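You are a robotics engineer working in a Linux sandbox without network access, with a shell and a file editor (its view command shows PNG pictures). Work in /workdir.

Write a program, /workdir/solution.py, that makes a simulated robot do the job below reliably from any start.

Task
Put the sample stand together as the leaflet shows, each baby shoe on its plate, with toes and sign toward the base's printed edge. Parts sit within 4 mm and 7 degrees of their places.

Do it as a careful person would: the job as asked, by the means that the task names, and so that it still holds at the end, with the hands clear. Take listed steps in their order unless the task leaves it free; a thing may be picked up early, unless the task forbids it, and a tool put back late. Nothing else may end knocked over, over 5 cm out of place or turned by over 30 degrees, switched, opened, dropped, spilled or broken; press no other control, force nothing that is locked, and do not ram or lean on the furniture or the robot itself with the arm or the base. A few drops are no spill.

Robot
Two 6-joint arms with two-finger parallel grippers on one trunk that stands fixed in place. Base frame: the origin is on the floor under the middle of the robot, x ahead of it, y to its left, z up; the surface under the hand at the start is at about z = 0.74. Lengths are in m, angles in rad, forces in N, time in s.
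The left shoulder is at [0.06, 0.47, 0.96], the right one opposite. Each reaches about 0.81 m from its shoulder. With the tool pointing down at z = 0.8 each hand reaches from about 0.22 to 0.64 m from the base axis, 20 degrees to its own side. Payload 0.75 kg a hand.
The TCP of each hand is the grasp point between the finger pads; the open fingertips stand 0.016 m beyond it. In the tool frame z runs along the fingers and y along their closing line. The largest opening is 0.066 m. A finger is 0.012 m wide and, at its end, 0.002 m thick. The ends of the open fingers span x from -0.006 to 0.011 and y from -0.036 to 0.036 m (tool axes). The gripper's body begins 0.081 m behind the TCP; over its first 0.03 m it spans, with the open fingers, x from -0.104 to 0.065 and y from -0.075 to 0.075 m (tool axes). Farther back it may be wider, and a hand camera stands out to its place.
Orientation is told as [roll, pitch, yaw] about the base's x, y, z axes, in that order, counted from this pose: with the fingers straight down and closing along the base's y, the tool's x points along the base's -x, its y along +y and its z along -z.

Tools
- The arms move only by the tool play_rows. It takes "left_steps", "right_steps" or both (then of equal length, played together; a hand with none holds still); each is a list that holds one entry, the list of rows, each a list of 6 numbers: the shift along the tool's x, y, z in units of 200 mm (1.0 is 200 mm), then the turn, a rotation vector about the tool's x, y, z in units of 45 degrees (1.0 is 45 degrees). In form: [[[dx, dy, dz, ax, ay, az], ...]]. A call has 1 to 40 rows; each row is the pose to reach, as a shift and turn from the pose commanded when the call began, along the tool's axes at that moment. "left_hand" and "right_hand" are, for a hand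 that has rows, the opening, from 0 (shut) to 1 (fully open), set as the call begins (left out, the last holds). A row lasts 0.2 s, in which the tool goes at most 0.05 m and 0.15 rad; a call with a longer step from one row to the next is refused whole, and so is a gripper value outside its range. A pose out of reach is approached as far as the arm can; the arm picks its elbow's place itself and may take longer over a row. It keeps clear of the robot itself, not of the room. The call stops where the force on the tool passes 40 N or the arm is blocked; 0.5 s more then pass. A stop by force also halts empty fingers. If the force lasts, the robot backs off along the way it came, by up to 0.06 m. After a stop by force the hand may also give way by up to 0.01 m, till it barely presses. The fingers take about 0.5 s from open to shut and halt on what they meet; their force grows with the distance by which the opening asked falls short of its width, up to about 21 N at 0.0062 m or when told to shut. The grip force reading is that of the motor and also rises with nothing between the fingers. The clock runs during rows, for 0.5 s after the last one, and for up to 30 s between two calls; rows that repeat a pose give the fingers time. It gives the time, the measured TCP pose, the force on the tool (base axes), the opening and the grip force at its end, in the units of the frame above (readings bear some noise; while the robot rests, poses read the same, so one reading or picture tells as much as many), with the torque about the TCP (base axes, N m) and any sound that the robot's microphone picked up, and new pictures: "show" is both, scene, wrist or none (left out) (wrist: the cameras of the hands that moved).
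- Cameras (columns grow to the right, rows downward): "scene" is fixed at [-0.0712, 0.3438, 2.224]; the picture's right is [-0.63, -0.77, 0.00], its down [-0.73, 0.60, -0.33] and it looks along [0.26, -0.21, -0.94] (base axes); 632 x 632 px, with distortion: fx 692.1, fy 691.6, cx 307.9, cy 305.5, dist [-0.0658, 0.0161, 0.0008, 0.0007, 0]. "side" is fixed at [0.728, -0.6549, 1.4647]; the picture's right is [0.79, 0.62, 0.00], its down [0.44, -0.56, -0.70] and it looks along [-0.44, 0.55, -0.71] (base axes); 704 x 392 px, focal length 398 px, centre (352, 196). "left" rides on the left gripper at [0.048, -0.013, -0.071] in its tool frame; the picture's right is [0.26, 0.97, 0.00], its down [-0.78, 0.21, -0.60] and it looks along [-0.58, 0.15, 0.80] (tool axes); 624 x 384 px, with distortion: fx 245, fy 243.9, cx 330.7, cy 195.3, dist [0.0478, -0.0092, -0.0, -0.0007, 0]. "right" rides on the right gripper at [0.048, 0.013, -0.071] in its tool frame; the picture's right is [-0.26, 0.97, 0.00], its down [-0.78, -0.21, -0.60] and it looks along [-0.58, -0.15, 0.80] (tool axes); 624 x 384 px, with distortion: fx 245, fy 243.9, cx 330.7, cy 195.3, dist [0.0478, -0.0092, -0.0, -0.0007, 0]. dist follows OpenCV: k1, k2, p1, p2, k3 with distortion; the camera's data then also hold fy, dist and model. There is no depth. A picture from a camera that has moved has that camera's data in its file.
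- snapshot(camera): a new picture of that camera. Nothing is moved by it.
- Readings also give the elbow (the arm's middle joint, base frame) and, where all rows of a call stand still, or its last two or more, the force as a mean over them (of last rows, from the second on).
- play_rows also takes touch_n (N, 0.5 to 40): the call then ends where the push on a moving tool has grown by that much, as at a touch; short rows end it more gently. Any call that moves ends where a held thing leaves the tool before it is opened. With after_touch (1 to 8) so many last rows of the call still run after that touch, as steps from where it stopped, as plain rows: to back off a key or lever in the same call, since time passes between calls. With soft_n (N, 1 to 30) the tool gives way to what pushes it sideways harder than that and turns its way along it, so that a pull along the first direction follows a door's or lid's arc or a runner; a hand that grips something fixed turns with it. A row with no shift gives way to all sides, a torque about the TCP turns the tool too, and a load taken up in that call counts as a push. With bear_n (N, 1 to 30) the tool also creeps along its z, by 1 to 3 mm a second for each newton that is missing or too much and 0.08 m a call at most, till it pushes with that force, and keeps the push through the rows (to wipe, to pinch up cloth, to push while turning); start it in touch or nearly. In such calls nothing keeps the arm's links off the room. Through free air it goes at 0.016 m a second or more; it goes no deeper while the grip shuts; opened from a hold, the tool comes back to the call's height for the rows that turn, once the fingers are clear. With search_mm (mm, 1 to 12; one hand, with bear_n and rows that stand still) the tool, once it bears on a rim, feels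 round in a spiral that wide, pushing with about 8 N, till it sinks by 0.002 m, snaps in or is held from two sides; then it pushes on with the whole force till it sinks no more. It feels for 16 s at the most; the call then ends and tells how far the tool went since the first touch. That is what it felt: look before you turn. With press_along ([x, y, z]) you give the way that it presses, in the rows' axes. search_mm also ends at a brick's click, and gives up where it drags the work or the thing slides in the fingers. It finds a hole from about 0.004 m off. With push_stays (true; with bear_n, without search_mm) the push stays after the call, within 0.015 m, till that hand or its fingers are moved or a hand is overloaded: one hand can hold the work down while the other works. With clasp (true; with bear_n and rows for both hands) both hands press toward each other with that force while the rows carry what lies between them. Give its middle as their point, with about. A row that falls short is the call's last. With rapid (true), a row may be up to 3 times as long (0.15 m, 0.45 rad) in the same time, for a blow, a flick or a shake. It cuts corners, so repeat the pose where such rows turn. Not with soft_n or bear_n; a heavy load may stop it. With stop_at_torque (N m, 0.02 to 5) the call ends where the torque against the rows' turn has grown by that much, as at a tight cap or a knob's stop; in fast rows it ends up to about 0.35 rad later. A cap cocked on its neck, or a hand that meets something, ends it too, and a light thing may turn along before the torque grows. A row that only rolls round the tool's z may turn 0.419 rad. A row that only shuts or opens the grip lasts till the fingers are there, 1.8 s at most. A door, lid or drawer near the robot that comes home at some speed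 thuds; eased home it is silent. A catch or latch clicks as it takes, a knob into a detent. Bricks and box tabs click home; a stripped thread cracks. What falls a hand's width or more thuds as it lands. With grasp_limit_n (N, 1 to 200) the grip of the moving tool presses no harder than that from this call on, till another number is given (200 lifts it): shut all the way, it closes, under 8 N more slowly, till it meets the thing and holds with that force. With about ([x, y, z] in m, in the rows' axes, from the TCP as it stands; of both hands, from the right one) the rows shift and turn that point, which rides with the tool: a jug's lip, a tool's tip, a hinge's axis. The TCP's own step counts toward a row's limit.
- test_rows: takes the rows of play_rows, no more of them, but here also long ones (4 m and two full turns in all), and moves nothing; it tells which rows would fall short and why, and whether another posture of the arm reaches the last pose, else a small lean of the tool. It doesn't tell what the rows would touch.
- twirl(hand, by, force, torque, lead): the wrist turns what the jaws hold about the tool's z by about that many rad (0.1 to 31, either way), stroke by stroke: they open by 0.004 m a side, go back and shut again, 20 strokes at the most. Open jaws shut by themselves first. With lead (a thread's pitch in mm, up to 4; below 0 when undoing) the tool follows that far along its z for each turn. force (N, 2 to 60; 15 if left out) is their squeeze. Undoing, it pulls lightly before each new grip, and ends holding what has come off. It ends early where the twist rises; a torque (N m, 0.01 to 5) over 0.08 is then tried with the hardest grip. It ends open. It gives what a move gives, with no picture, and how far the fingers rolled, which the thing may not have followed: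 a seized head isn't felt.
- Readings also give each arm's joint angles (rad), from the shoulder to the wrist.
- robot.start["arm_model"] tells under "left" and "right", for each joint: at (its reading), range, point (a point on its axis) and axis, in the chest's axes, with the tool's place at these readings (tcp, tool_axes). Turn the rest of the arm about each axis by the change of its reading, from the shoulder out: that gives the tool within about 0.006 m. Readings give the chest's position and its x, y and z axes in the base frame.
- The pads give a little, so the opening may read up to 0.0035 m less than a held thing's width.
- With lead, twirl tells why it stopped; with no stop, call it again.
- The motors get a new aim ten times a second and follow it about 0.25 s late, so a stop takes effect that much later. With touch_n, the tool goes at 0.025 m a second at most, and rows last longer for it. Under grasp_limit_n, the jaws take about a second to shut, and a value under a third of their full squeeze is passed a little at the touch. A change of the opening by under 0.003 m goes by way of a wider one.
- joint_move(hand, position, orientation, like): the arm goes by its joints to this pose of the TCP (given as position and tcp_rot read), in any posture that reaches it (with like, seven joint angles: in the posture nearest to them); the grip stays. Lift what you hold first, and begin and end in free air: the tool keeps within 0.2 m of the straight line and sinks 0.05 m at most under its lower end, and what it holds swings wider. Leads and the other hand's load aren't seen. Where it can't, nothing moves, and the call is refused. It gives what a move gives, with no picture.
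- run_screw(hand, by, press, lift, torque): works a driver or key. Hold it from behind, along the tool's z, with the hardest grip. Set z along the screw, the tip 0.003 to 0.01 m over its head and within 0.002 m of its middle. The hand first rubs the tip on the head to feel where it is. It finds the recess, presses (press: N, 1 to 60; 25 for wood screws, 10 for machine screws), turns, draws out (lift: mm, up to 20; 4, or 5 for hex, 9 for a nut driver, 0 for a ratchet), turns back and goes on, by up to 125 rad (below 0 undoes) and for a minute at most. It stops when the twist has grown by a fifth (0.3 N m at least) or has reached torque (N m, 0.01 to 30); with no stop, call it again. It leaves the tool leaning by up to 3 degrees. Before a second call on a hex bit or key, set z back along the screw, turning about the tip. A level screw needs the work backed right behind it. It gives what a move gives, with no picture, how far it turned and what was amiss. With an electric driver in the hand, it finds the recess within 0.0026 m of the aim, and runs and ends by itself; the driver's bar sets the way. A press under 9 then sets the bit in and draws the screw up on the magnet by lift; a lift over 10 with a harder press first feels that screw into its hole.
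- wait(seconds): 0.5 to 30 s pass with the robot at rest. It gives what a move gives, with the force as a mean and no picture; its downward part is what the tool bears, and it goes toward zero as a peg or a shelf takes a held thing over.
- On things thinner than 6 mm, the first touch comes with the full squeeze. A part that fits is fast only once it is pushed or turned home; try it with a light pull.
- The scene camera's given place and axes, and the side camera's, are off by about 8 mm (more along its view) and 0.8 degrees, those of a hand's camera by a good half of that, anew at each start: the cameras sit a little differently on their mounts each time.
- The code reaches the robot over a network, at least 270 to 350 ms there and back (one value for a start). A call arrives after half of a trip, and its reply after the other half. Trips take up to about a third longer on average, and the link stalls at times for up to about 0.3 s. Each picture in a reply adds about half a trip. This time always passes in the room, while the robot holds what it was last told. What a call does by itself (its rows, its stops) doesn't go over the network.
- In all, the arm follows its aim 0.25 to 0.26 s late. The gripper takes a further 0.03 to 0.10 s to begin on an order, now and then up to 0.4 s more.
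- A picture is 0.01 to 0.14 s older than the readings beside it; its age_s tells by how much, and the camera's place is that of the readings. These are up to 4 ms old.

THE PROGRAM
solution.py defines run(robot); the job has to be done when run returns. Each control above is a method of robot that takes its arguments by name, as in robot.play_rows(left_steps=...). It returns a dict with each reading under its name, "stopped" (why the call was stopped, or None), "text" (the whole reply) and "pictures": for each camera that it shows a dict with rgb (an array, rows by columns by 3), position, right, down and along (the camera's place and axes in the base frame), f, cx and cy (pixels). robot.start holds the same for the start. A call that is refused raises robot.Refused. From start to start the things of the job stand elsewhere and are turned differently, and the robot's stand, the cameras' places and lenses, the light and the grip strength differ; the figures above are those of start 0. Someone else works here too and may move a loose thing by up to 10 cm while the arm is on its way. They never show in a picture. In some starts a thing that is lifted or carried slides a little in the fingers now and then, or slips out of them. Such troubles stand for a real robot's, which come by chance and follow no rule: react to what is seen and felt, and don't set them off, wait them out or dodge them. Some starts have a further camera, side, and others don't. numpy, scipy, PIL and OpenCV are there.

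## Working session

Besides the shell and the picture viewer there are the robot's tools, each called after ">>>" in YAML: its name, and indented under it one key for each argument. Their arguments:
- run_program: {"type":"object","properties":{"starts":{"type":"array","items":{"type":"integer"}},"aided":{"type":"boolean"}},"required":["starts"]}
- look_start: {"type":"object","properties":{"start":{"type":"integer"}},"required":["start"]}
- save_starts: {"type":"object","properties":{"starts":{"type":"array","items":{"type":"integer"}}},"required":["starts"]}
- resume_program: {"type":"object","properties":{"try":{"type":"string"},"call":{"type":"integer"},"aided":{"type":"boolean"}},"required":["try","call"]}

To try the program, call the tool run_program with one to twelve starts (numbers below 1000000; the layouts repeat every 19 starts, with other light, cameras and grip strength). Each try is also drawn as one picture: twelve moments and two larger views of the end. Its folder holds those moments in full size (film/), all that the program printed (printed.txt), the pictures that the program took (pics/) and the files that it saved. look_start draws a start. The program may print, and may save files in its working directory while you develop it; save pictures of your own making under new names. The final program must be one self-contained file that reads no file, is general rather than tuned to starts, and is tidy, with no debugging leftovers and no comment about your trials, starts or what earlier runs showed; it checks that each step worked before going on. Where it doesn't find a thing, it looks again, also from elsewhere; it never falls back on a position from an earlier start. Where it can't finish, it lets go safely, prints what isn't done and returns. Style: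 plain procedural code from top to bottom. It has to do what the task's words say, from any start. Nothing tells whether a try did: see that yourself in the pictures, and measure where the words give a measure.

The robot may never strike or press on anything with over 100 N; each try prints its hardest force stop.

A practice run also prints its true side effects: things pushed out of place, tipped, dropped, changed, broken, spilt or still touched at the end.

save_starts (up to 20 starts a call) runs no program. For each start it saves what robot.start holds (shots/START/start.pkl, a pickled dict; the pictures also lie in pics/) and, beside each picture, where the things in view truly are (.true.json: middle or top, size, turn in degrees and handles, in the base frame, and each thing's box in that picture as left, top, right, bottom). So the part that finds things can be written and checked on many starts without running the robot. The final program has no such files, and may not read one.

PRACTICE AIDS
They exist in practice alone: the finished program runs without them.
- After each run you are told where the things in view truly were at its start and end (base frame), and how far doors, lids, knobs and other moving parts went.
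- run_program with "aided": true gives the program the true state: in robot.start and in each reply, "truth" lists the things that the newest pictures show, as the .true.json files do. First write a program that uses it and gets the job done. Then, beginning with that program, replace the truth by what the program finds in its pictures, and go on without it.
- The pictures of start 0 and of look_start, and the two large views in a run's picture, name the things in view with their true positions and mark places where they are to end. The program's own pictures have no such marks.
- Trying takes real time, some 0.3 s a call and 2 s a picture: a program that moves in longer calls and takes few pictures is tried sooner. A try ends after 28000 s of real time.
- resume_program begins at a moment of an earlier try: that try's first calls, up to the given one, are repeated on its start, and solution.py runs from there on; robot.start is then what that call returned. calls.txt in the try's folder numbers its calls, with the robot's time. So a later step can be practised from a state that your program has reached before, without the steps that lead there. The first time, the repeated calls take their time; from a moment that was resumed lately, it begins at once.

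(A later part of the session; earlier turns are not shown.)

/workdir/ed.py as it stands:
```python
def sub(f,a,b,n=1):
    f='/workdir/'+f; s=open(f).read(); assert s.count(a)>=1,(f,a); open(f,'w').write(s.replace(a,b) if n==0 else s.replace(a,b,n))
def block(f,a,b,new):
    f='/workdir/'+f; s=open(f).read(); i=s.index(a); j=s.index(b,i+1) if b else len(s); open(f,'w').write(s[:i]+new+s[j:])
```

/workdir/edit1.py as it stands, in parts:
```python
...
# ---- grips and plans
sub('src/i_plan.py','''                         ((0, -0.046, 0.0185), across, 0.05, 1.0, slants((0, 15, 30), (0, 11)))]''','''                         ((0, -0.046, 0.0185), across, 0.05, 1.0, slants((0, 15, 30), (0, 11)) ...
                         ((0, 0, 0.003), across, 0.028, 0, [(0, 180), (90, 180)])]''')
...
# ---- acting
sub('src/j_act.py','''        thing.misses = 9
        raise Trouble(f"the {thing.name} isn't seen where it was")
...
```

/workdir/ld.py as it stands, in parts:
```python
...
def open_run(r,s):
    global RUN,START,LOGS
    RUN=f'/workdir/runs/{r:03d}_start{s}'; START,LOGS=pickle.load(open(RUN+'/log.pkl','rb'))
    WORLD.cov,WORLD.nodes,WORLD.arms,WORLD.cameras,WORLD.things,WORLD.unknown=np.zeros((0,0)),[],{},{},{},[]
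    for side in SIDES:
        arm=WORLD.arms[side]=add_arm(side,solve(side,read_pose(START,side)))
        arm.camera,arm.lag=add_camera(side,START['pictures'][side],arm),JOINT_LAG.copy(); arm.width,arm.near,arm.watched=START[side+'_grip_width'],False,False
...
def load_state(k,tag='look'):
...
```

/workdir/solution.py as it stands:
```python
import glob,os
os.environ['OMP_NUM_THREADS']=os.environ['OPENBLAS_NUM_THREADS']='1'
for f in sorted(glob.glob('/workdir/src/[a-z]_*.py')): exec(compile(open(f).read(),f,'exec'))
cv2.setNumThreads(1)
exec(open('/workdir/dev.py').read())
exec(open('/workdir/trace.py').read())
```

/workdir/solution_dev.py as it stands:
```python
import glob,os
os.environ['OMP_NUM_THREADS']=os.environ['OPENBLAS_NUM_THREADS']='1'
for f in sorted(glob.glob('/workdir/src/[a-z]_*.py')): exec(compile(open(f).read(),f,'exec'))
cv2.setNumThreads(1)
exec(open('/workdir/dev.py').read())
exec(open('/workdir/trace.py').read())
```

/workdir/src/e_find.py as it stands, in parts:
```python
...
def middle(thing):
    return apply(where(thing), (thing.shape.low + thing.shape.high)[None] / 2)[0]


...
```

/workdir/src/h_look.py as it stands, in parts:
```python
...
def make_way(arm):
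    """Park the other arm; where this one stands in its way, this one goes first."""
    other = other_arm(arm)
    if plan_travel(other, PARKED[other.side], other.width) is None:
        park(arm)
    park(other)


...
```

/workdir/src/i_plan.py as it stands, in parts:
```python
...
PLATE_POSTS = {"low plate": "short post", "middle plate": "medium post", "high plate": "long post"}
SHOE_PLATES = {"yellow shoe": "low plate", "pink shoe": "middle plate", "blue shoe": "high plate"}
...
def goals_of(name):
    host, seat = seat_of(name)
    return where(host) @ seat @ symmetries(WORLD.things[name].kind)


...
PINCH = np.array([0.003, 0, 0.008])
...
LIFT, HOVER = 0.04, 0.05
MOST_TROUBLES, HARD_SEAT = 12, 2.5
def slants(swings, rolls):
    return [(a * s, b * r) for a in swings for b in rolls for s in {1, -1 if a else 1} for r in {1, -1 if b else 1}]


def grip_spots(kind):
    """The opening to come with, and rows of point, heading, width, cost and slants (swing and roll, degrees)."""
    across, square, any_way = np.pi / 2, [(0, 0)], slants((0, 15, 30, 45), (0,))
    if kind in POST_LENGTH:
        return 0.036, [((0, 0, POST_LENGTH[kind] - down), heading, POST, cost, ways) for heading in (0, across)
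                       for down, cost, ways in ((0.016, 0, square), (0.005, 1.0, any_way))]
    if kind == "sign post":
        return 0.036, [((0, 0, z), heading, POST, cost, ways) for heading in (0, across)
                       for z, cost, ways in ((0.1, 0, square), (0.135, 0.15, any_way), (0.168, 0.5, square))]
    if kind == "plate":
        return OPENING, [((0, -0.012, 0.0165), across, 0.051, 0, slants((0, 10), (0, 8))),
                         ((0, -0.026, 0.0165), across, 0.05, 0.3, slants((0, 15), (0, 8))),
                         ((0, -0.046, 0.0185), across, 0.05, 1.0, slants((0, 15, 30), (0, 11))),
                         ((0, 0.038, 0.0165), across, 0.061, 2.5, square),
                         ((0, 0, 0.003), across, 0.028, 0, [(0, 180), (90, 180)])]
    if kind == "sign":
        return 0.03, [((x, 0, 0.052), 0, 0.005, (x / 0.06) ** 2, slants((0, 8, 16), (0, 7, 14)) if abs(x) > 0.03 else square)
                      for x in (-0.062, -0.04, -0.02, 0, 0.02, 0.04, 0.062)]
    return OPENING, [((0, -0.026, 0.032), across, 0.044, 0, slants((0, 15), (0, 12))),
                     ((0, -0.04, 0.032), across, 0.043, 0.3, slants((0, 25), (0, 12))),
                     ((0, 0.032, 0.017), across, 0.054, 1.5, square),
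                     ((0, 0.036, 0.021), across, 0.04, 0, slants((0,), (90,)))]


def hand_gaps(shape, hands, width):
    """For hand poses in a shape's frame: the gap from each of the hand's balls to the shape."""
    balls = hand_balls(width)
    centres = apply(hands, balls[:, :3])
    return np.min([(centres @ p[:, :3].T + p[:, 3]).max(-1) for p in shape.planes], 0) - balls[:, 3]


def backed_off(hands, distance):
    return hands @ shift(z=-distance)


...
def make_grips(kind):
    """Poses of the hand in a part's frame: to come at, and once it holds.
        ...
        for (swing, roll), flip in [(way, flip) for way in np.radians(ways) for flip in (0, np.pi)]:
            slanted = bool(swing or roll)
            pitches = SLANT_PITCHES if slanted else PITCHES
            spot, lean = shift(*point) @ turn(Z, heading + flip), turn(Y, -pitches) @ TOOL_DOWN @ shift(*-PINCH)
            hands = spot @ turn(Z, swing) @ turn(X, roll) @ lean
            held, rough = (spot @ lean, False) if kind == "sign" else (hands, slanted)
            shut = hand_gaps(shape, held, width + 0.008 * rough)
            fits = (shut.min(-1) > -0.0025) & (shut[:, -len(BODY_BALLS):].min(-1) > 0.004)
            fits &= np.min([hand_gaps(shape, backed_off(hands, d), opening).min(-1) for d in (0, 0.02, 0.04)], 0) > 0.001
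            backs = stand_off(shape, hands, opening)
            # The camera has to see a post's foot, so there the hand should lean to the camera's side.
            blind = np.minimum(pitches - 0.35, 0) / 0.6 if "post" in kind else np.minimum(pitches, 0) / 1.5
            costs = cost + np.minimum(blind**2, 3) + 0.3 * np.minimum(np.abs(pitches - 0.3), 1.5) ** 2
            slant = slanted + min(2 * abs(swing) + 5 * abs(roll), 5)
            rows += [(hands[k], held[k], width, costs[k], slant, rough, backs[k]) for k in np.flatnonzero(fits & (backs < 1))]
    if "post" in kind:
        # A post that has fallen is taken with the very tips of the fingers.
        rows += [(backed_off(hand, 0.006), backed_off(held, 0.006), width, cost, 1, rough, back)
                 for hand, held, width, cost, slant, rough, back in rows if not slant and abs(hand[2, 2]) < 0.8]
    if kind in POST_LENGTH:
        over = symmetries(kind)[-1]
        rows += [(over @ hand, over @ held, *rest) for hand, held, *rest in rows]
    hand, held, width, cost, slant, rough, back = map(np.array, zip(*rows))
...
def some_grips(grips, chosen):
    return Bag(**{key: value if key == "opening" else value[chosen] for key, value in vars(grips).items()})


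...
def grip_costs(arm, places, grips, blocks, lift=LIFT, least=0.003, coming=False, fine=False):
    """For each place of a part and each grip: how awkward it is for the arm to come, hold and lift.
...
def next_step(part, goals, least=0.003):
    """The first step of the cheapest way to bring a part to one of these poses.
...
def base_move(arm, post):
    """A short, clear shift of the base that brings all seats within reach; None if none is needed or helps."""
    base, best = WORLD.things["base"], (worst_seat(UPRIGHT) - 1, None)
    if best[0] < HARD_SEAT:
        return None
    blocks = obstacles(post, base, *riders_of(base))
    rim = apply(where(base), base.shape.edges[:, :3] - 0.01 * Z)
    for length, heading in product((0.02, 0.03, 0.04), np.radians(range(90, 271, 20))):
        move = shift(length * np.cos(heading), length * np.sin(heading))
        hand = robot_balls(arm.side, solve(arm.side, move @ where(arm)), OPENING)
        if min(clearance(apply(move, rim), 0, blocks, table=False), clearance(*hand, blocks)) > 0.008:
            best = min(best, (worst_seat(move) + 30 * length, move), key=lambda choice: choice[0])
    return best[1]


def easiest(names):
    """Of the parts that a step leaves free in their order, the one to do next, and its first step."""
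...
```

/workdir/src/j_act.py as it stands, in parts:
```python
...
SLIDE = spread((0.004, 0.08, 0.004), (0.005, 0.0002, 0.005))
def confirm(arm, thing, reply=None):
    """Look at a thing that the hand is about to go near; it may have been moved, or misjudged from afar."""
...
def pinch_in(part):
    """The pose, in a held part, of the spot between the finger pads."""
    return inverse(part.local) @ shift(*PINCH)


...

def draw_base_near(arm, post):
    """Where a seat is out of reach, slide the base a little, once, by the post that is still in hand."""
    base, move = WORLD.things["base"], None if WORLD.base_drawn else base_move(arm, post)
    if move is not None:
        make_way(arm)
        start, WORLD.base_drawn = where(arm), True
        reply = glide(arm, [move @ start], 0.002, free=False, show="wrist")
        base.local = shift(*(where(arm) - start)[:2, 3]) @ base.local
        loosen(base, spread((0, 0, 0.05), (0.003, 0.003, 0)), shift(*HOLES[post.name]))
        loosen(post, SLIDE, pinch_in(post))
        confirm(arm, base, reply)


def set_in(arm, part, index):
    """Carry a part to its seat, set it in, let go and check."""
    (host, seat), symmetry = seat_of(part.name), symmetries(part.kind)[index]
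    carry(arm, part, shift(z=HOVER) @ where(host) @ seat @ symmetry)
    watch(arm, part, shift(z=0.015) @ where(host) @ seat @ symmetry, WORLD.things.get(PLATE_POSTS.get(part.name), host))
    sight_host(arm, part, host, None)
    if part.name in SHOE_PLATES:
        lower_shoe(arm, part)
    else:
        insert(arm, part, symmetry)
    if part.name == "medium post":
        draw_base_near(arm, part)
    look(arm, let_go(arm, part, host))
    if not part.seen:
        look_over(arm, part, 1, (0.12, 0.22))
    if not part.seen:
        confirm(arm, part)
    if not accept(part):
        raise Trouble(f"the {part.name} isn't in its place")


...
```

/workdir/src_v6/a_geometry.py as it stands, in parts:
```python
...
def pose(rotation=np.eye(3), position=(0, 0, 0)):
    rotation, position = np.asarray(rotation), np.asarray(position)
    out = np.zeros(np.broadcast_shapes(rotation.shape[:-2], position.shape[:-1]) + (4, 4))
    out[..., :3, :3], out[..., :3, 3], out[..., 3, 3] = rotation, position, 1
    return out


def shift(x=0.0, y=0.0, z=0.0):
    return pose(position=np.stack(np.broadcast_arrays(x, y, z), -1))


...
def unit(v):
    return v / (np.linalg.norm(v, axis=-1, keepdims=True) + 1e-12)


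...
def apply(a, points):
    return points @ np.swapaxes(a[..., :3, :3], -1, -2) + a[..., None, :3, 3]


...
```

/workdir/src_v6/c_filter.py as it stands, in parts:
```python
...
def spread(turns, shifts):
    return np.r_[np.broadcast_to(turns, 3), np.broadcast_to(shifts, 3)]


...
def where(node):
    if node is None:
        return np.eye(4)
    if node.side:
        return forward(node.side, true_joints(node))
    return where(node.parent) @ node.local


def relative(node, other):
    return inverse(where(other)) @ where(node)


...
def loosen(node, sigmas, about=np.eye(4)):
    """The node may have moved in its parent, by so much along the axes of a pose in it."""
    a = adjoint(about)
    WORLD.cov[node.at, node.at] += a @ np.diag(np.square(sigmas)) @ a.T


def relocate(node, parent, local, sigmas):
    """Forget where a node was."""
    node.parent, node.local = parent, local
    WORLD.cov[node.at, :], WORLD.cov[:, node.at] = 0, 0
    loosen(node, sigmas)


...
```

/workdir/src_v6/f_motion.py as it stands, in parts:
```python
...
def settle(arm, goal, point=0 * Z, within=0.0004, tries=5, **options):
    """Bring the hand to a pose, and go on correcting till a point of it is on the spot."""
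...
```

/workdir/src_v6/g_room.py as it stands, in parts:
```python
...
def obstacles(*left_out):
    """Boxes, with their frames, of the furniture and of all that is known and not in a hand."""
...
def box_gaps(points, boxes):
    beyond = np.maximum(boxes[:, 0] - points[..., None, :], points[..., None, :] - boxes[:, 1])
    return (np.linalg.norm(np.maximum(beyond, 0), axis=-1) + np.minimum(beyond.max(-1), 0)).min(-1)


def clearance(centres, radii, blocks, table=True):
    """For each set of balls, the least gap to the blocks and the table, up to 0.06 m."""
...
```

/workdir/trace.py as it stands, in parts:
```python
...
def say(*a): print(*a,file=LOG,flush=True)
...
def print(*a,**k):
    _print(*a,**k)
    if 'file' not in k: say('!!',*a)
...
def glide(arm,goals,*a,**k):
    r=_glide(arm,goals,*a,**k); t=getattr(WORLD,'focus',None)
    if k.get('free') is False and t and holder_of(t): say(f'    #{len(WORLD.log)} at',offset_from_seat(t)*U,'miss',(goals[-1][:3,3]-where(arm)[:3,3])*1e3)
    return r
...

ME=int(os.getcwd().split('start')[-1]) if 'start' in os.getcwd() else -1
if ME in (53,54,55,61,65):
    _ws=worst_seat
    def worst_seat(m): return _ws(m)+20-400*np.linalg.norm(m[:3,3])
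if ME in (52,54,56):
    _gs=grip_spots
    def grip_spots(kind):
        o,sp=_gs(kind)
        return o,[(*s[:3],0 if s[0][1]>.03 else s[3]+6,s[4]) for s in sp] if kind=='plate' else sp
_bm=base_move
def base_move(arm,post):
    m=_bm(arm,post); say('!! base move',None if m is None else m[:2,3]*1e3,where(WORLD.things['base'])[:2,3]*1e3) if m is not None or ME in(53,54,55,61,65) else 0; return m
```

View /workdir/v/a.png

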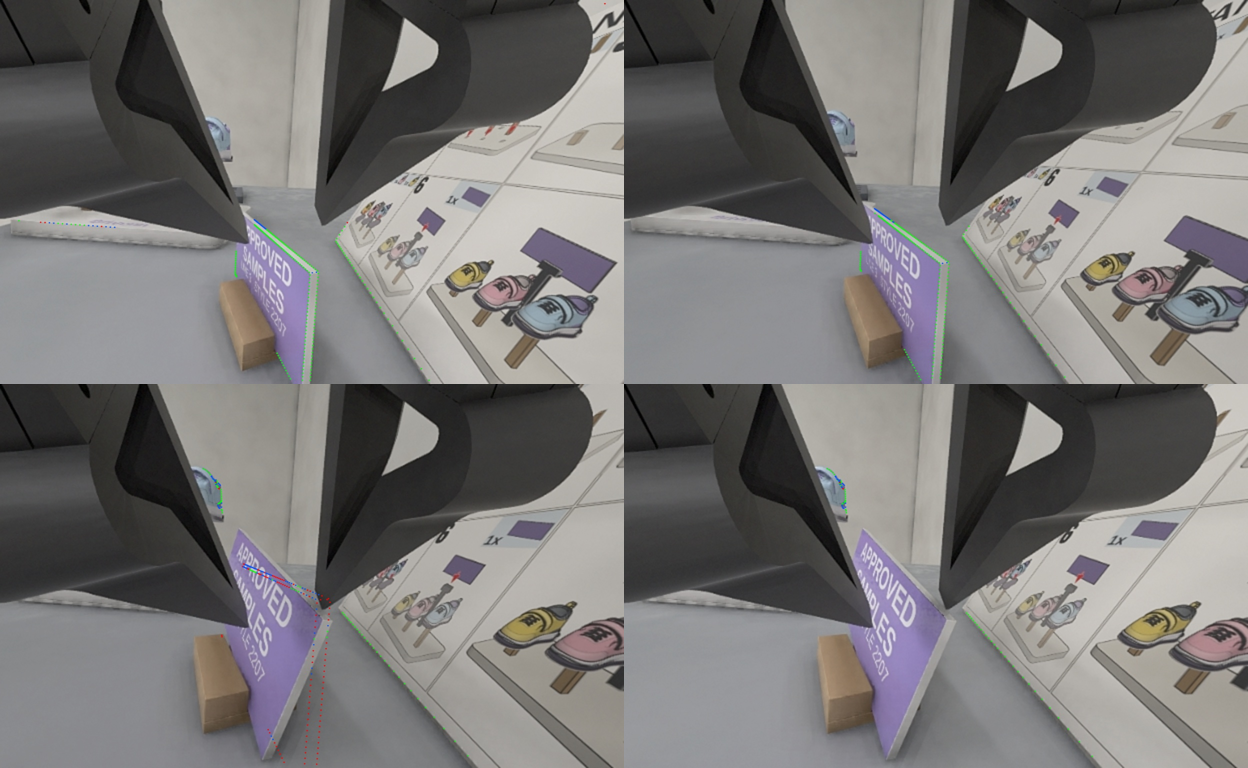

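```bash
cd /workdir; python3 - <<'E'
exec(open('ed.py').read())
sub('src/i_plan.py','return 0.03, [((x, 0, 0.052)','return 0.046, [((x, 0, 0.052)')
sub('src/i_plan.py','''            fits &= np.min([hand_gaps(shape, backed_off(hands, d), opening).min(-1) for d in (0, 0.02, 0.04)], 0) > 0.001
''','''            room = hand_gaps(shape, backed_off(hands, np.arange(0, 0.061, 0.01)[:, None]), opening).min((0, 2))
            fits &= room > (0.004 if kind == "sign" else 0.001)
''')
sub('src/i_plan.py','''0.3 * np.minimum(np.abs(pitches - 0.3), 1.5) ** 2
''','''0.3 * np.minimum(np.abs(pitches - 0.3), 1.5) ** 2
            costs += 2 * np.maximum(1 - room / (0.007 if kind == "sign" else 0.004), 0)
''')
sub('src/i_plan.py','across, 0.061, 2.5, square','across, 0.061, 7, square')
sub('src/i_plan.py','clearance(*hand, blocks)) > 0.008','clearance(*hand, blocks) - 0.012) > 0.008')
block('src/j_act.py','def draw_base_near','def set_in','''def draw_base_near(arm, post):
    """Where a seat is out of reach, slide the base a little, once, by the post that is still in hand.

    The arm gives way, and the post leans, by about a centimetre each before the base slides.
    """
    base, move = WORLD.things["base"], None if WORLD.base_drawn else base_move(arm, post)
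    if move is None:
        return
    make_way(arm)
    goal, hand, held, WORLD.base_drawn = move @ where(base), relative(arm, base), post.local, True
    for _ in range(3):
        rest, start = (goal - where(base))[:2, 3], where(arm)
        if rest @ unit(move[:2, 3]) < 0.005:
            break
        reply = glide(arm, [shift(*rest + 0.01 * unit(rest)) @ start], 0.002, free=False, show="wrist")
        base.local = shift(*(where(arm) - start)[:2, 3]) @ base.local
        loosen(base, spread((0, 0, 0.05), (0.006, 0.006, 0)), shift(*HOLES[post.name]))
        loosen(post, SLIDE, pinch_in(post))
        confirm(arm, base, reply)
    settle(arm, where(base) @ hand, PINCH, 0.0015, 3, free=False)
    relocate(post, arm, held, spread(0.03, 0.002))


''')
E
cat > q8.py <<'E'
exec(open('/workdir/ld.py').read())
t0=time.time(); WORLD.grips={kind: make_grips(kind) for kind in (*HOLES, "plate", *SHOE_PLATES, "sign")}; print(time.time()-t0,{k:(len(g.cost),int((g.slant==0).sum())) for k,g in WORLD.grips.items()})
def gd(g):
    H=g.held; p=apply(H,PINCH[None])[0]; return f"({p[0]*1e3:.0f},{p[1]*1e3:.0f},{p[2]*1e3:.0f})p{np.degrees(np.arctan2(-H[2,0],-H[2,2])):.0f}s{g.slant:.1f}c{g.cost:.1f}"
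open_run(26,65)
for k,tag in((462,'look'),(472,'recover')):
    load_state(k,tag); st=next_step(WORLD.things['sign'],goals_of('sign')); print(k,st.what,st.arm.side,st.cost,gd(st.grip) if st.what else '')
open_run(26,52)
for k in(249,):
    load_state(k)
    for n in PLATE_POSTS:
        p=WORLD.things[n]; st=next_step(p,goals_of('middle plate')); print(k,n,middle(p)*1e3,p.troubles,st.what,st.arm.side,st.cost,gd(st.grip) if st.what else '')
E
python3 q8.py
```

```text
1.9562864303588867 {'short post': (1152, 400), 'medium post': (1136, 384), 'long post': (1072, 328), 'sign post': (456, 156), 'plate': (635, 163), 'yellow shoe': (345, 114), 'pink shoe': (345, 114), 'blue shoe': (345, 114), 'sign': (1678, 238)}Traceback (most recent call last):
  File "/workdir/q8.py", line 7, in <module>
    load_state(k,tag); st=next_step(WORLD.things['sign'],goals_of('sign')); print(k,st.what,st.arm.side,st.cost,gd(st.grip) if st.what else '')
    ~~~~~~~~~~^^^^^^^
  File "<string>", line 16, in load_state
FileNotFoundError: [Errno 2] No such file or directory: '/workdir/runs/026_start65/st/462look.pkl'
```

```bash
cd /workdir; ls runs/026_start65/st/ | grep pkl | tail -12 | tr '\n' ' '; ls runs/026_start52/st | grep 'pkl' | grep '^2[45]' | tr '\n' ' '; sed -i "s/(462,'look')/(464,'look')/" q8.py; python3 q8.py
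```

```text
452look.pkl 458look.pkl 461look.pkl 464look.pkl 465look.pkl 466look.pkl 467recover.pkl 469find_again.pkl 470look.pkl 471look.pkl 472look.pkl 472recover.pkl 240recover.pkl 242find_again.pkl 242look.pkl 242recover.pkl 245look.pkl 246look.pkl 247look.pkl 248look.pkl 249look.pkl 250look.pkl 251look.pkl 255recover.pkl 258find_again.pkl 259look.pkl 2.1659061908721924 {'short post': (1152, 400), 'medium post': (1136, 384), 'long post': (1072, 328), 'sign post': (456, 156), 'plate': (635, 163), 'yellow shoe': (345, 114), 'pink shoe': (345, 114), 'blue shoe': (345, 114), 'sign': (1678, 238)}
464 pick right 8.206750881555838 (40,0,52)p45s2.8c0.6
472 None left inf 
249 low plate [355.   77.1 799.1] 0 pick left 0.10764859250858218 (0,-12,16)p0s0.0c0.0
249 middle plate [362.4 570.8 753. ] 0 pick left 0.44216674513489396 (0,-12,16)p0s0.0c0.0
249 high plate [496.8  50.2 776.6] 2 pick left 7.573112087701739 (0,-46,18)p-10s1.5c1.1
```

```bash
cd /workdir; python3 - <<'E'
exec(open('ed.py').read())
block('src/i_plan.py','    if kind == "sign":\n        return 0.046','    return OPENING, [((0, -0.026, 0.032)','''    if kind == "sign":
        mild, steep = slants((0, 8, 16), (0, 7, 14)), slants((12, 24), (12, 22))
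        rows = [(x, (x / 0.06) ** 2, mild if abs(x) > 0.03 else square) for x in (-0.062, -0.04, -0.02, 0, 0.02, 0.04, 0.062)]
        return 0.046, [((x, 0, 0.052), 0, 0.005, cost, ways) for x, cost, ways in rows + [(-0.06, 4, steep), (0.06, 4, steep)]]
''')
block('src/i_plan.py','def easiest','    if not best[1]:','''def easiest(names):
    """Of the parts that a step leaves free in their order, the one to do next, and its first step.

    One that has fallen on the base goes first, before others are set in over it.
    """
    things, best = WORLD.things, (np.inf, None)
    on_base = {name: box_gaps(relative(things[name], things["base"])[:3, 3] * (1, 1, 0), SHAPES["base"].boxes) < 0.01 for name in names}
    for rank, name in enumerate(sorted(names, key=lambda name: not on_base[name])):
        role = names[0] if name in PLATE_POSTS else name
        if things[name].known and things[name].troubles < MOST_TROUBLES and best[0] > 1.5:
            step = next_step(things[name], goals_of(role))
            worth = step.cost + 0.7 * rank * (name in SHOE_PLATES) + 0.5 * things[name].troubles - 20 * on_base[name]
            if step.what and worth < best[0]:
                best = worth, name, role, step
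''')
E
cat >> q8.py <<'E'
p,st=easiest(['middle plate','high plate']); print(p.name,middle(p),st.cost)
for run,s,k in ((26,65,464),):
    open_run(run,s); load_state(k); p=WORLD.things['sign']; g=WORLD.grips['sign']; arm=WORLD.arms['right']; P=where(p); u=unit((P[:3,3]-SHOULDER['right'])*(1,1,0)); ds=np.arange(-.02,.12,.005)
    for gg in (some_grips(g,g.cost<3.9),g):
        ok=np.isfinite(grip_costs(arm,pose(position=ds[:,None]*u)@P,gg,obstacles(*WORLD.things.values()),LIFT,-.001,coming=True)).any(1); print(len(gg.cost),ds[ok].max())
E
python3 q8.py
```

```text
2.274296283721924 {'short post': (1152, 400), 'medium post': (1136, 384), 'long post': (1072, 328), 'sign post': (456, 156), 'plate': (635, 163), 'yellow shoe': (345, 114), 'pink shoe': (345, 114), 'blue shoe': (345, 114), 'sign': (2150, 238)}
464 pick right 8.206750881555838 (40,0,52)p45s2.8c0.6
472 pick right 12.137278051299855 (60,0,52)p55s2.9c4.1
249 low plate [355.   77.1 799.1] 0 pick left 0.10764859250858218 (0,-12,16)p0s0.0c0.0
249 middle plate [362.4 570.8 753. ] 0 pick left 0.44216674513489396 (0,-12,16)p0s0.0c0.0
249 high plate [496.8  50.2 776.6] 2 pick left 7.573112087701739 (0,-46,18)p-10s1.5c1.1
middle plate [0.5 0.1 0.8] 7.573112087701739
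1678 0.020000000000000007
2150 0.05500000000000001
```

```bash
cd /workdir; python3 - <<'E'
s=open('trace.py').read(); s=s[:s.index("ME=int(")]
s+='''ME=int(os.getcwd().split('start')[-1]) if 'start' in os.getcwd() else -1
DRAG,STEEP=(80,84,60,64),(57,74,84)
if ME in DRAG:
    _ws=worst_seat
    def worst_seat(m): return _ws(m)+20-400*np.linalg.norm(m[:3,3])
if ME in STEEP:
    _mg=make_grips
    def make_grips(kind):
        g=_mg(kind)
        if kind=='sign': g.slant=np.where(g.cost>=4,.01,np.where(g.slant>0,20,0)); g.cost=np.where(g.cost>=4,g.cost-4,g.cost+3*(g.slant==0))
        return g
_bm=base_move
def base_move(arm,post):
    m=_bm(arm,post); say('!! base move',None if m is None else m[:2,3]*1e3,where(WORLD.things['base'])[:2,3]*1e3) if m is not None or ME in DRAG else 0; return m
'''
open('trace.py','w').write(s)
E
cp solution_dev.py solution.py; python3 pl.py = 42
```

```text
42 (0.54,0.18,166) ok worst=inf DRAW[-39.4   6.9]->3.1 put:long p put:pink s pass:sign 36s
```

>>> run_program:
  starts: [57,60,64,74,80,84,103]
  aided: true

```text
start 57: the program ran to its end; ended at 1278 s after 418 calls; force stops 0; side effects: none; picture: runs/027_start57/film.png
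truly, at the start (base frame, m): stand base middle [0.457, 0.142, 0.752], turned -100.0 degrees; short post middle [0.396, 0.504, 0.767], turned -14.0 degrees; shoe plate middle [0.298, 0.606, 0.752], turned -144.0 degrees; yellow baby shoe middle [0.348, -0.195, 0.773], turned -107.0 degrees; medium post middle [0.495, 0.392, 0.787], turned -87.0 degrees; shoe plate middle [0.288, 0.455, 0.752], turned 99.0 degrees; pink baby shoe middle [0.338, -0.377, 0.773], turned 91.0 degrees; long post middle [0.489, 0.492, 0.802], turned -87.0 degrees; shoe plate middle [0.319, 0.364, 0.752], turned -88.0 degrees; light blue baby shoe middle [0.301, -0.084, 0.773], turned -78.0 degrees; sign post middle [0.467, 0.349, 0.831], turned -179.0 degrees; purple sign middle [0.491, -0.133, 0.781], turned -107.0 degrees; shoe strap middle [0.355, -0.197, 0.79], turned to -0.0 degrees (shut 0.0, open 110.0); shoe strap middle [0.309, -0.083, 0.79], turned to -0.0 degrees (shut 0.0, open 110.0); shoe strap middle [0.331, -0.377, 0.79], turned to -0.0 degrees (shut 0.0, open 110.0); sign block middle [0.491, -0.133, 0.749], turned -107.0 degrees
truly, at the end (base frame, m): stand base middle [0.457, 0.142, 0.752], turned -100.0 degrees; short post middle [0.451, 0.245, 0.773], turned -10.0 degrees; shoe plate middle [0.452, 0.245, 0.799], turned 79.0 degrees; yellow baby shoe middle [0.455, 0.244, 0.839], turned 79.0 degrees; medium post middle [0.433, 0.147, 0.788], turned -100.0 degrees; shoe plate middle [0.416, 0.048, 0.859], turned 80.0 degrees; pink baby shoe middle [0.437, 0.147, 0.869], turned 80.0 degrees; long post middle [0.415, 0.048, 0.803], turned 170.0 degrees; shoe plate middle [0.434, 0.147, 0.829], turned 81.0 degrees; light blue baby shoe middle [0.419, 0.047, 0.899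], turned 80.0 degrees; sign post middle [0.538, 0.127, 0.837], turned -100.0 degrees; purple sign middle [0.538, 0.128, 0.951], turned -101.0 degrees; post rack middle [0.491, 0.467, 0.75], turned -87.0 degrees; shoe strap middle [0.448, 0.246, 0.856], turned to -0.0 degrees (shut 0.0, open 110.0)
truly, parts that move: shoe strap turns from 0 (shut) to 110 (open) degrees: -0 at the start, -0 to -0 on the way, -0 at the end; shoe strap turns from 0 (shut) to 110 (open) degrees: -0 at the start, -0 to -0 on the way, -0 at the end; shoe strap turns from 0 (shut) to 110 (open) degrees: -0 at the start, -0 to -0 on the way, -0 at the end; shoe strap turns from 0 (shut) to 110 (open) degrees: -0 at the start, -0 to -0 on the way, -0 at the end; shoe strap turns from 0 (shut) to 110 (open) degrees: -0 at the start, -0 to -0 on the way, -0 at the end; shoe strap turns from 0 (shut) to 110 (open) degrees: -0 at the start, -0 to -0 on the way, -0 at the end; shoe strap turns from 0 (shut) to 110 (open) degrees: -0 at the start, -0 to -0 on the way, -0 at the end; shoe strap turns from 0 (shut) to 110 (open) degrees: -0 at the start, -0 to -0 on the way, -0 at the end
the stand is put together

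start 60: the program ran to its end; ended at 1417 s after 470 calls; force stops 0; side effects: none; picture: runs/027_start60/film.png
truly, at the start (base frame, m): stand base middle [0.481, 0.245, 0.752], turned -86.0 degrees; short post middle [0.623, 0.32, 0.767], turned 108.0 degrees; shoe plate middle [0.488, 0.705, 0.752], turned -3.0 degrees; yellow baby shoe middle [0.406, -0.088, 0.773], turned -83.0 degrees; medium post middle [0.599, 0.496, 0.787], turned -86.0 degrees; shoe plate middle [0.427, 0.574, 0.752], turned -87.0 degrees; pink baby shoe middle [0.459, -0.224, 0.773], turned 159.0 degrees; long post middle [0.593, 0.596, 0.802], turned -86.0 degrees; shoe plate middle [0.457, 0.463, 0.752], turned -85.0 degrees; light blue baby shoe middle [0.362, 0.02, 0.773], turned -83.0 degrees; sign post middle [0.759, 0.423, 0.831], turned -13.0 degrees; purple sign middle [0.584, -0.085, 0.781], turned -106.0 degrees; shoe strap middle [0.413, -0.088, 0.79], turned to -0.0 degrees (shut 0.0, open 110.0); shoe strap middle [0.369, 0.021, 0.79], turned to -0.0 degrees (shut 0.0, open 110.0); shoe strap middle [0.456, -0.231, 0.79], turned to -0.0 degrees (shut 0.0, open 110.0); sign block middle [0.584, -0.085, 0.749], turned -106.0 degrees
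truly, at the end (base frame, m): stand base middle [0.448, 0.262, 0.752], turned -88.0 degrees; short post middle [0.42, 0.36, 0.773], turned 2.0 degrees; shoe plate middle [0.421, 0.361, 0.799], turned 93.0 degrees; yellow baby shoe middle [0.425, 0.361, 0.839], turned 93.0 degrees; medium post middle [0.424, 0.261, 0.788], turned 92.0 degrees; shoe plate middle [0.428, 0.161, 0.859], turned 92.0 degrees; pink baby shoe middle [0.428, 0.262, 0.869], turned 92.0 degrees; long post middle [0.428, 0.161, 0.803], turned 92.0 degrees; shoe plate middle [0.425, 0.261, 0.829], turned 92.0 degrees; light blue baby shoe middle [0.431, 0.161, 0.899], turned 92.0 degrees; sign post middle [0.53, 0.265, 0.837], turned -87.0 degrees; purple sign middle [0.53, 0.265, 0.951], turned -86.0 degrees; shoe strap middle [0.417, 0.361, 0.856], turned to -0.0 degrees (shut 0.0, open 110.0); shoe strap middle [0.421, 0.262, 0.886], turned to -0.0 degrees (shut 0.0, open 110.0); shoe strap middle [0.424, 0.161, 0.916], turned to -0.0 degrees (shut 0.0, open 110.0)
truly, parts that move: shoe strap turns from 0 (shut) to 110 (open) degrees: -0 at the start, -0 to -0 on the way, -0 at the end; shoe strap turns from 0 (shut) to 110 (open) degrees: -0 at the start, -0 to -0 on the way, -0 at the end; shoe strap turns from 0 (shut) to 110 (open) degrees: -0 at the start, -0 to -0 on the way, -0 at the end; shoe strap turns from 0 (shut) to 110 (open) degrees: -0 at the start, -0 to -0 on the way, -0 at the end; shoe strap turns from 0 (shut) to 110 (open) degrees: -0 at the start, -0 to -0 on the way, -0 at the end; shoe strap turns from 0 (shut) to 110 (open) degrees: -0 at the start, -0 to -0 on the way, -0 at the end; shoe strap turns from 0 (shut) to 110 (open) degrees: -0 at the start, -0 to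 -0 on the way, -0 at the end; shoe strap turns from 0 (shut) to 110 (open) degrees: -0 at the start, -0 to -0 on the way, -0 at the end
the middle plate isn't seen where it was
the stand is put together

start 64: the program ran to its end; ended at 1285 s after 418 calls; force stops 0; side effects: none; picture: runs/027_start64/film.png
truly, at the start (base frame, m): stand base middle [0.53, 0.14, 0.752], turned 97.0 degrees; short post middle [0.451, 0.388, 0.767], turned 42.0 degrees; shoe plate middle [0.359, 0.494, 0.752], turned -57.0 degrees; yellow baby shoe middle [0.345, -0.163, 0.773], turned 85.0 degrees; medium post middle [0.532, 0.353, 0.787], turned -89.0 degrees; shoe plate middle [0.372, 0.672, 0.752], turned -90.0 degrees; pink baby shoe middle [0.416, -0.333, 0.773], turned -94.0 degrees; long post middle [0.529, 0.453, 0.802], turned -89.0 degrees; shoe plate middle [0.329, 0.138, 0.752], turned -180.0 degrees; light blue baby shoe middle [0.311, -0.06, 0.773], turned -92.0 degrees; sign post middle [0.733, 0.409, 0.831], turned -29.0 degrees; purple sign middle [0.572, -0.145, 0.781], turned -74.0 degrees; shoe strap middle [0.338, -0.162, 0.79], turned to -0.0 degrees (shut 0.0, open 110.0); shoe strap middle [0.319, -0.06, 0.79], turned to -0.0 degrees (shut 0.0, open 110.0); shoe strap middle [0.424, -0.333, 0.79], turned to -0.0 degrees (shut 0.0, open 110.0); sign block middle [0.572, -0.145, 0.749], turned -74.0 degrees
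truly, at the end (base frame, m): stand base middle [0.497, 0.154, 0.752], turned 99.0 degrees; short post middle [0.538, 0.06, 0.773], turned -80.0 degrees; shoe plate middle [0.505, 0.256, 0.859], turned -80.0 degrees; yellow baby shoe middle [0.534, 0.058, 0.839], turned -81.0 degrees; medium post middle [0.522, 0.158, 0.788], turned -170.0 degrees; shoe plate middle [0.521, 0.157, 0.829], turned -80.0 degrees; pink baby shoe middle [0.517, 0.156, 0.869], turned -80.0 degrees; long post middle [0.505, 0.257, 0.803], turned -80.0 degrees; shoe plate middle [0.538, 0.059, 0.799], turned -80.0 degrees; light blue baby shoe middle [0.502, 0.256, 0.899], turned -80.0 degrees; sign post middle [0.416, 0.14, 0.837], turned -80.0 degrees; purple sign middle [0.417, 0.14, 0.951], turned 100.0 degrees; shoe strap middle [0.509, 0.257, 0.916], turned to -0.0 degrees (shut 0.0, open 110.0); post rack middle [0.53, 0.428, 0.75], turned -89.0 degrees
truly, parts that move: shoe strap turns from 0 (shut) to 110 (open) degrees: -0 at the start, -0 to -0 on the way, -0 at the end; shoe strap turns from 0 (shut) to 110 (open) degrees: -0 at the start, -0 to -0 on the way, -0 at the end; shoe strap turns from 0 (shut) to 110 (open) degrees: -0 at the start, -0 to -0 on the way, -0 at the end; shoe strap turns from 0 (shut) to 110 (open) degrees: -0 at the start, -0 to -0 on the way, -0 at the end; shoe strap turns from 0 (shut) to 110 (open) degrees: -0 at the start, -0 to -0 on the way, -0 at the end; shoe strap turns from 0 (shut) to 110 (open) degrees: -0 at the start, -0 to -0 on the way, -0 at the end; shoe strap turns from 0 (shut) to 110 (open) degrees: -0 at the start, -0 to -0 on the way, -0 at the end; shoe strap turns from 0 (shut) to 110 (open) degrees: -0 at the start, -0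 to -0 on the way, -0 at the end
the stand is put together

start 74: the program ran to its end; ended at 1290 s after 416 calls; force stops 0; side effects: none; picture: runs/027_start74/film.png
truly, at the start (base frame, m): stand base middle [0.426, 0.191, 0.752], turned -98.0 degrees; short post middle [0.597, 0.322, 0.767], turned -102.0 degrees; shoe plate middle [0.375, 0.66, 0.752], turned 110.0 degrees; yellow baby shoe middle [0.309, -0.152, 0.773], turned -101.0 degrees; medium post middle [0.528, 0.449, 0.787], turned -87.0 degrees; shoe plate middle [0.353, 0.519, 0.752], turned -114.0 degrees; pink baby shoe middle [0.537, -0.283, 0.773], turned 20.0 degrees; long post middle [0.523, 0.549, 0.802], turned -87.0 degrees; shoe plate middle [0.386, 0.41, 0.752], turned -92.0 degrees; light blue baby shoe middle [0.422, -0.038, 0.773], turned -102.0 degrees; sign post middle [0.637, 0.372, 0.831], turned 57.0 degrees; purple sign middle [0.58, -0.076, 0.781], turned -60.0 degrees; shoe strap middle [0.316, -0.154, 0.79], turned to -0.0 degrees (shut 0.0, open 110.0); shoe strap middle [0.535, -0.276, 0.79], turned to -0.0 degrees (shut 0.0, open 110.0); shoe strap middle [0.429, -0.04, 0.79], turned to -0.0 degrees (shut 0.0, open 110.0); sign block middle [0.58, -0.076, 0.749], turned -60.0 degrees
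truly, at the end (base frame, m): stand base middle [0.426, 0.191, 0.752], turned -98.0 degrees; short post middle [0.416, 0.293, 0.773], turned -98.0 degrees; shoe plate middle [0.403, 0.194, 0.829], turned 81.0 degrees; yellow baby shoe middle [0.421, 0.292, 0.839], turned 82.0 degrees; medium post middle [0.402, 0.194, 0.788], turned 172.0 degrees; shoe plate middle [0.417, 0.293, 0.799], turned 82.0 degrees; pink baby shoe middle [0.406, 0.193, 0.869], turned 82.0 degrees; long post middle [0.388, 0.095, 0.803], turned 82.0 degrees; shoe plate middle [0.388, 0.095, 0.859], turned 82.0 degrees; light blue baby shoe middle [0.392, 0.095, 0.899], turned 82.0 degrees; sign post middle [0.507, 0.179, 0.837], turned -98.0 degrees; purple sign middle [0.508, 0.178, 0.951], turned -98.0 degrees; shoe strap middle [0.414, 0.294, 0.856], turned to -0.0 degrees (shut 0.0, open 110.0); post rack middle [0.523, 0.524, 0.75], turned -87.0 degrees; shoe strap middle [0.399, 0.194, 0.886], turned to -0.0 degrees (shut 0.0, open 110.0)
truly, parts that move: shoe strap turns from 0 (shut) to 110 (open) degrees: -0 at the start, -0 to -0 on the way, -0 at the end; shoe strap turns from 0 (shut) to 110 (open) degrees: -0 at the start, -0 to -0 on the way, -0 at the end; shoe strap turns from 0 (shut) to 110 (open) degrees: -0 at the start, -0 to -0 on the way, -0 at the end; shoe strap turns from 0 (shut) to 110 (open) degrees: -0 at the start, -0 to -0 on the way, -0 at the end; shoe strap turns from 0 (shut) to 110 (open) degrees: -0 at the start, -0 to -0 on the way, -0 at the end; shoe strap turns from 0 (shut) to 110 (open) degrees: -0 at the start, -0 to -0 on the way, -0 at the end; shoe strap turns from 0 (shut) to 110 (open) degrees: -0 at the start, -0 to -0 on the way, -0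 at the end; shoe strap turns from 0 (shut) to 110 (open) degrees: -0 at the start, -0 to -0 on the way, -0 at the end
the stand is put together

start 80: the program ran to its end; ended at 1379 s after 450 calls; force stops 0; side effects: none; picture: runs/027_start80/film.png
truly, at the start (base frame, m): stand base middle [0.513, 0.208, 0.752], turned 173.0 degrees; short post middle [0.569, 0.692, 0.767], turned -108.0 degrees; shoe plate middle [0.412, 0.732, 0.752], turned 93.0 degrees; yellow baby shoe middle [0.434, -0.069, 0.773], turned -86.0 degrees; medium post middle [0.716, 0.478, 0.787], turned -81.0 degrees; shoe plate middle [0.385, 0.581, 0.752], turned 60.0 degrees; pink baby shoe middle [0.449, -0.212, 0.773], turned -135.0 degrees; long post middle [0.7, 0.577, 0.802], turned -81.0 degrees; shoe plate middle [0.552, 0.435, 0.752], turned -95.0 degrees; light blue baby shoe middle [0.386, 0.035, 0.773], turned -85.0 degrees; sign post middle [0.598, 0.589, 0.831], turned 81.0 degrees; purple sign middle [0.596, -0.082, 0.781], turned -80.0 degrees; shoe strap middle [0.394, 0.035, 0.79], turned to -0.0 degrees (shut 0.0, open 110.0); shoe strap middle [0.441, -0.068, 0.79], turned to -0.0 degrees (shut 0.0, open 110.0); shoe strap middle [0.454, -0.217, 0.79], turned to -0.0 degrees (shut 0.0, open 110.0)
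truly, at the end (base frame, m): stand base middle [0.478, 0.221, 0.752], turned 177.0 degrees; short post middle [0.579, 0.24, 0.773], turned -93.0 degrees; shoe plate middle [0.48, 0.244, 0.829], turned -3.0 degrees; yellow baby shoe middle [0.579, 0.237, 0.839], turned -3.0 degrees; medium post middle [0.479, 0.245, 0.788], turned 177.0 degrees; shoe plate middle [0.579, 0.239, 0.799], turned -3.0 degrees; pink baby shoe middle [0.479, 0.241, 0.869], turned -4.0 degrees; long post middle [0.379, 0.251, 0.803], turned 87.0 degrees; shoe plate middle [0.379, 0.25, 0.859], turned -3.0 degrees; light blue baby shoe middle [0.379, 0.246, 0.899], turned -2.0 degrees; sign post middle [0.473, 0.139, 0.837], turned -3.0 degrees; purple sign middle [0.475, 0.139, 0.951], turned 177.0 degrees; shoe strap middle [0.379, 0.254, 0.916], turned to -0.0 degrees (shut 0.0, open 110.0); shoe strap middle [0.48, 0.248, 0.886], turned to -0.0 degrees (shut 0.0, open 110.0)
truly, parts that move: shoe strap turns from 0 (shut) to 110 (open) degrees: -0 at the start, -0 to -0 on the way, -0 at the end; shoe strap turns from 0 (shut) to 110 (open) degrees: -0 at the start, -0 to -0 on the way, -0 at the end; shoe strap turns from 0 (shut) to 110 (open) degrees: -0 at the start, -0 to -0 on the way, -0 at the end; shoe strap turns from 0 (shut) to 110 (open) degrees: -0 at the start, -0 to -0 on the way, -0 at the end; shoe strap turns from 0 (shut) to 110 (open) degrees: -0 at the start, -0 to -0 on the way, -0 at the end; shoe strap turns from 0 (shut) to 110 (open) degrees: -0 at the start, -0 to -0 on the way, -0 at the end; shoe strap turns from 0 (shut) to 110 (open) degrees: -0 at the start, -0 to -0 on the way, -0 at the end; shoe strap turns from 0 (shut) to 110 (open) degrees: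 -0 at the start, -0 to -0 on the way, -0 at the end
the stand is put together

start 84: the program ran to its end; ended at 1374 s after 460 calls; force stops 0; side effects: none; picture: runs/027_start84/film.png
truly, at the start (base frame, m): stand base middle [0.49, 0.189, 0.752], turned -13.0 degrees; short post middle [0.788, 0.308, 0.767], turned -57.0 degrees; shoe plate middle [0.463, 0.686, 0.752], turned 121.0 degrees; yellow baby shoe middle [0.402, -0.125, 0.773], turned -90.0 degrees; medium post middle [0.595, 0.445, 0.787], turned -90.0 degrees; shoe plate middle [0.459, 0.549, 0.752], turned -112.0 degrees; pink baby shoe middle [0.467, -0.244, 0.773], turned -79.0 degrees; long post middle [0.595, 0.545, 0.802], turned -90.0 degrees; shoe plate middle [0.435, 0.4, 0.752], turned -77.0 degrees; light blue baby shoe middle [0.441, 0.0, 0.773], turned -85.0 degrees; sign post middle [0.763, 0.42, 0.831], turned -6.0 degrees; purple sign middle [0.631, -0.092, 0.781], turned -76.0 degrees; shoe strap middle [0.41, -0.125, 0.79], turned to -0.0 degrees (shut 0.0, open 110.0); shoe strap middle [0.449, 0.001, 0.79], turned to -0.0 degrees (shut 0.0, open 110.0); shoe strap middle [0.475, -0.242, 0.79], turned to -0.0 degrees (shut 0.0, open 110.0); sign block middle [0.631, -0.092, 0.749], turned -76.0 degrees
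truly, at the end (base frame, m): stand base middle [0.459, 0.209, 0.752], turned -15.0 degrees; short post middle [0.356, 0.211, 0.773], turned 75.0 degrees; shoe plate middle [0.549, 0.159, 0.859], turned 166.0 degrees; yellow baby shoe middle [0.357, 0.215, 0.839], turned 164.0 degrees; medium post middle [0.452, 0.185, 0.788], turned 165.0 degrees; shoe plate middle [0.452, 0.185, 0.829], turned 165.0 degrees; pink baby shoe middle [0.453, 0.189, 0.869], turned 165.0 degrees; long post middle [0.549, 0.158, 0.803], turned -105.0 degrees; shoe plate middle [0.356, 0.212, 0.799], turned 164.0 degrees; light blue baby shoe middle [0.549, 0.163, 0.899], turned 165.0 degrees; sign post middle [0.481, 0.288, 0.837], turned -15.0 degrees; purple sign middle [0.481, 0.288, 0.951], turned -15.0 degrees; shoe strap middle [0.355, 0.208, 0.856], turned to -0.0 degrees (shut 0.0, open 110.0); shoe strap middle [0.451, 0.182, 0.886], turned to -0.0 degrees (shut 0.0, open 110.0)
truly, parts that move: shoe strap turns from 0 (shut) to 110 (open) degrees: -0 at the start, -0 to -0 on the way, -0 at the end; shoe strap turns from 0 (shut) to 110 (open) degrees: -0 at the start, -0 to -0 on the way, -0 at the end; shoe strap turns from 0 (shut) to 110 (open) degrees: -0 at the start, -0 to -0 on the way, -0 at the end; shoe strap turns from 0 (shut) to 110 (open) degrees: -0 at the start, -0 to -0 on the way, -0 at the end; shoe strap turns from 0 (shut) to 110 (open) degrees: -0 at the start, -0 to -0 on the way, -0 at the end; shoe strap turns from 0 (shut) to 110 (open) degrees: -0 at the start, -0 to -0 on the way, -0 at the end; shoe strap turns from 0 (shut) to 110 (open) degrees: -0 at the start, -0 to -0 on the way, -0 at the end; shoe strap turns from 0 (shut) to 110 (open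) degrees: -0 at the start, -0 to -0 on the way, -0 at the end
the yellow shoe isn't seen where it was
the stand is put together

start 103: the program ran to its end; ended at 1383 s after 481 calls; force stops 0; side effects: none; picture: runs/027_start103/film.png
truly, at the start (base frame, m): stand base middle [0.49, 0.189, 0.752], turned -13.0 degrees; short post middle [0.788, 0.308, 0.767], turned -57.0 degrees; shoe plate middle [0.463, 0.686, 0.752], turned 121.0 degrees; yellow baby shoe middle [0.402, -0.125, 0.773], turned -90.0 degrees; medium post middle [0.595, 0.445, 0.787], turned -90.0 degrees; shoe plate middle [0.459, 0.549, 0.752], turned -112.0 degrees; pink baby shoe middle [0.467, -0.244, 0.773], turned -79.0 degrees; long post middle [0.595, 0.545, 0.802], turned -90.0 degrees; shoe plate middle [0.435, 0.4, 0.752], turned -77.0 degrees; light blue baby shoe middle [0.441, 0.0, 0.773], turned -85.0 degrees; sign post middle [0.763, 0.42, 0.831], turned -6.0 degrees; purple sign middle [0.631, -0.092, 0.781], turned -76.0 degrees; shoe strap middle [0.449, 0.001, 0.79], turned to -0.0 degrees (shut 0.0, open 110.0); shoe strap middle [0.41, -0.125, 0.79], turned to -0.0 degrees (shut 0.0, open 110.0); shoe strap middle [0.475, -0.242, 0.79], turned to -0.0 degrees (shut 0.0, open 110.0); sign block middle [0.631, -0.092, 0.749], turned -76.0 degrees
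truly, at the end (base frame, m): stand base middle [0.49, 0.189, 0.752], turned -13.0 degrees; short post middle [0.387, 0.188, 0.773], turned -13.0 degrees; shoe plate middle [0.485, 0.166, 0.829], turned 168.0 degrees; yellow baby shoe middle [0.387, 0.192, 0.839], turned 167.0 degrees; medium post middle [0.485, 0.165, 0.788], turned 167.0 degrees; shoe plate middle [0.582, 0.143, 0.859], turned 167.0 degrees; pink baby shoe middle [0.485, 0.169, 0.869], turned 168.0 degrees; long post middle [0.582, 0.142, 0.803], turned 167.0 degrees; shoe plate middle [0.387, 0.188, 0.799], turned 168.0 degrees; light blue baby shoe middle [0.583, 0.146, 0.9], turned 167.0 degrees; sign post middle [0.509, 0.269, 0.837], turned -13.0 degrees; purple sign middle [0.51, 0.269, 0.951], turned -13.0 degrees; shoe strap middle [0.385, 0.185, 0.856], turned to -0.0 degrees (shut 0.0, open 110.0)
truly, parts that move: shoe strap turns from 0 (shut) to 110 (open) degrees: -0 at the start, -0 to -0 on the way, -0 at the end; shoe strap turns from 0 (shut) to 110 (open) degrees: -0 at the start, -0 to -0 on the way, -0 at the end; shoe strap turns from 0 (shut) to 110 (open) degrees: -0 at the start, -0 to -0 on the way, -0 at the end; shoe strap turns from 0 (shut) to 110 (open) degrees: -0 at the start, -0 to -0 on the way, -0 at the end; shoe strap turns from 0 (shut) to 110 (open) degrees: -0 at the start, -0 to -0 on the way, -0 at the end; shoe strap turns from 0 (shut) to 110 (open) degrees: -0 at the start, -0 to -0 on the way, -0 at the end; shoe strap turns from 0 (shut) to 110 (open) degrees: -0 at the start, -0 to -0 on the way, -0 at the end; shoe strap turns from 0 (shut) to 110 (open) degrees: -0 at the start, -0 to -0 on the way, -0 at the end
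the left hand was stopped: stopped in row 9 (left hand): the held thing left the tool; the commanded pose is now the measured one
the stand is put together
```

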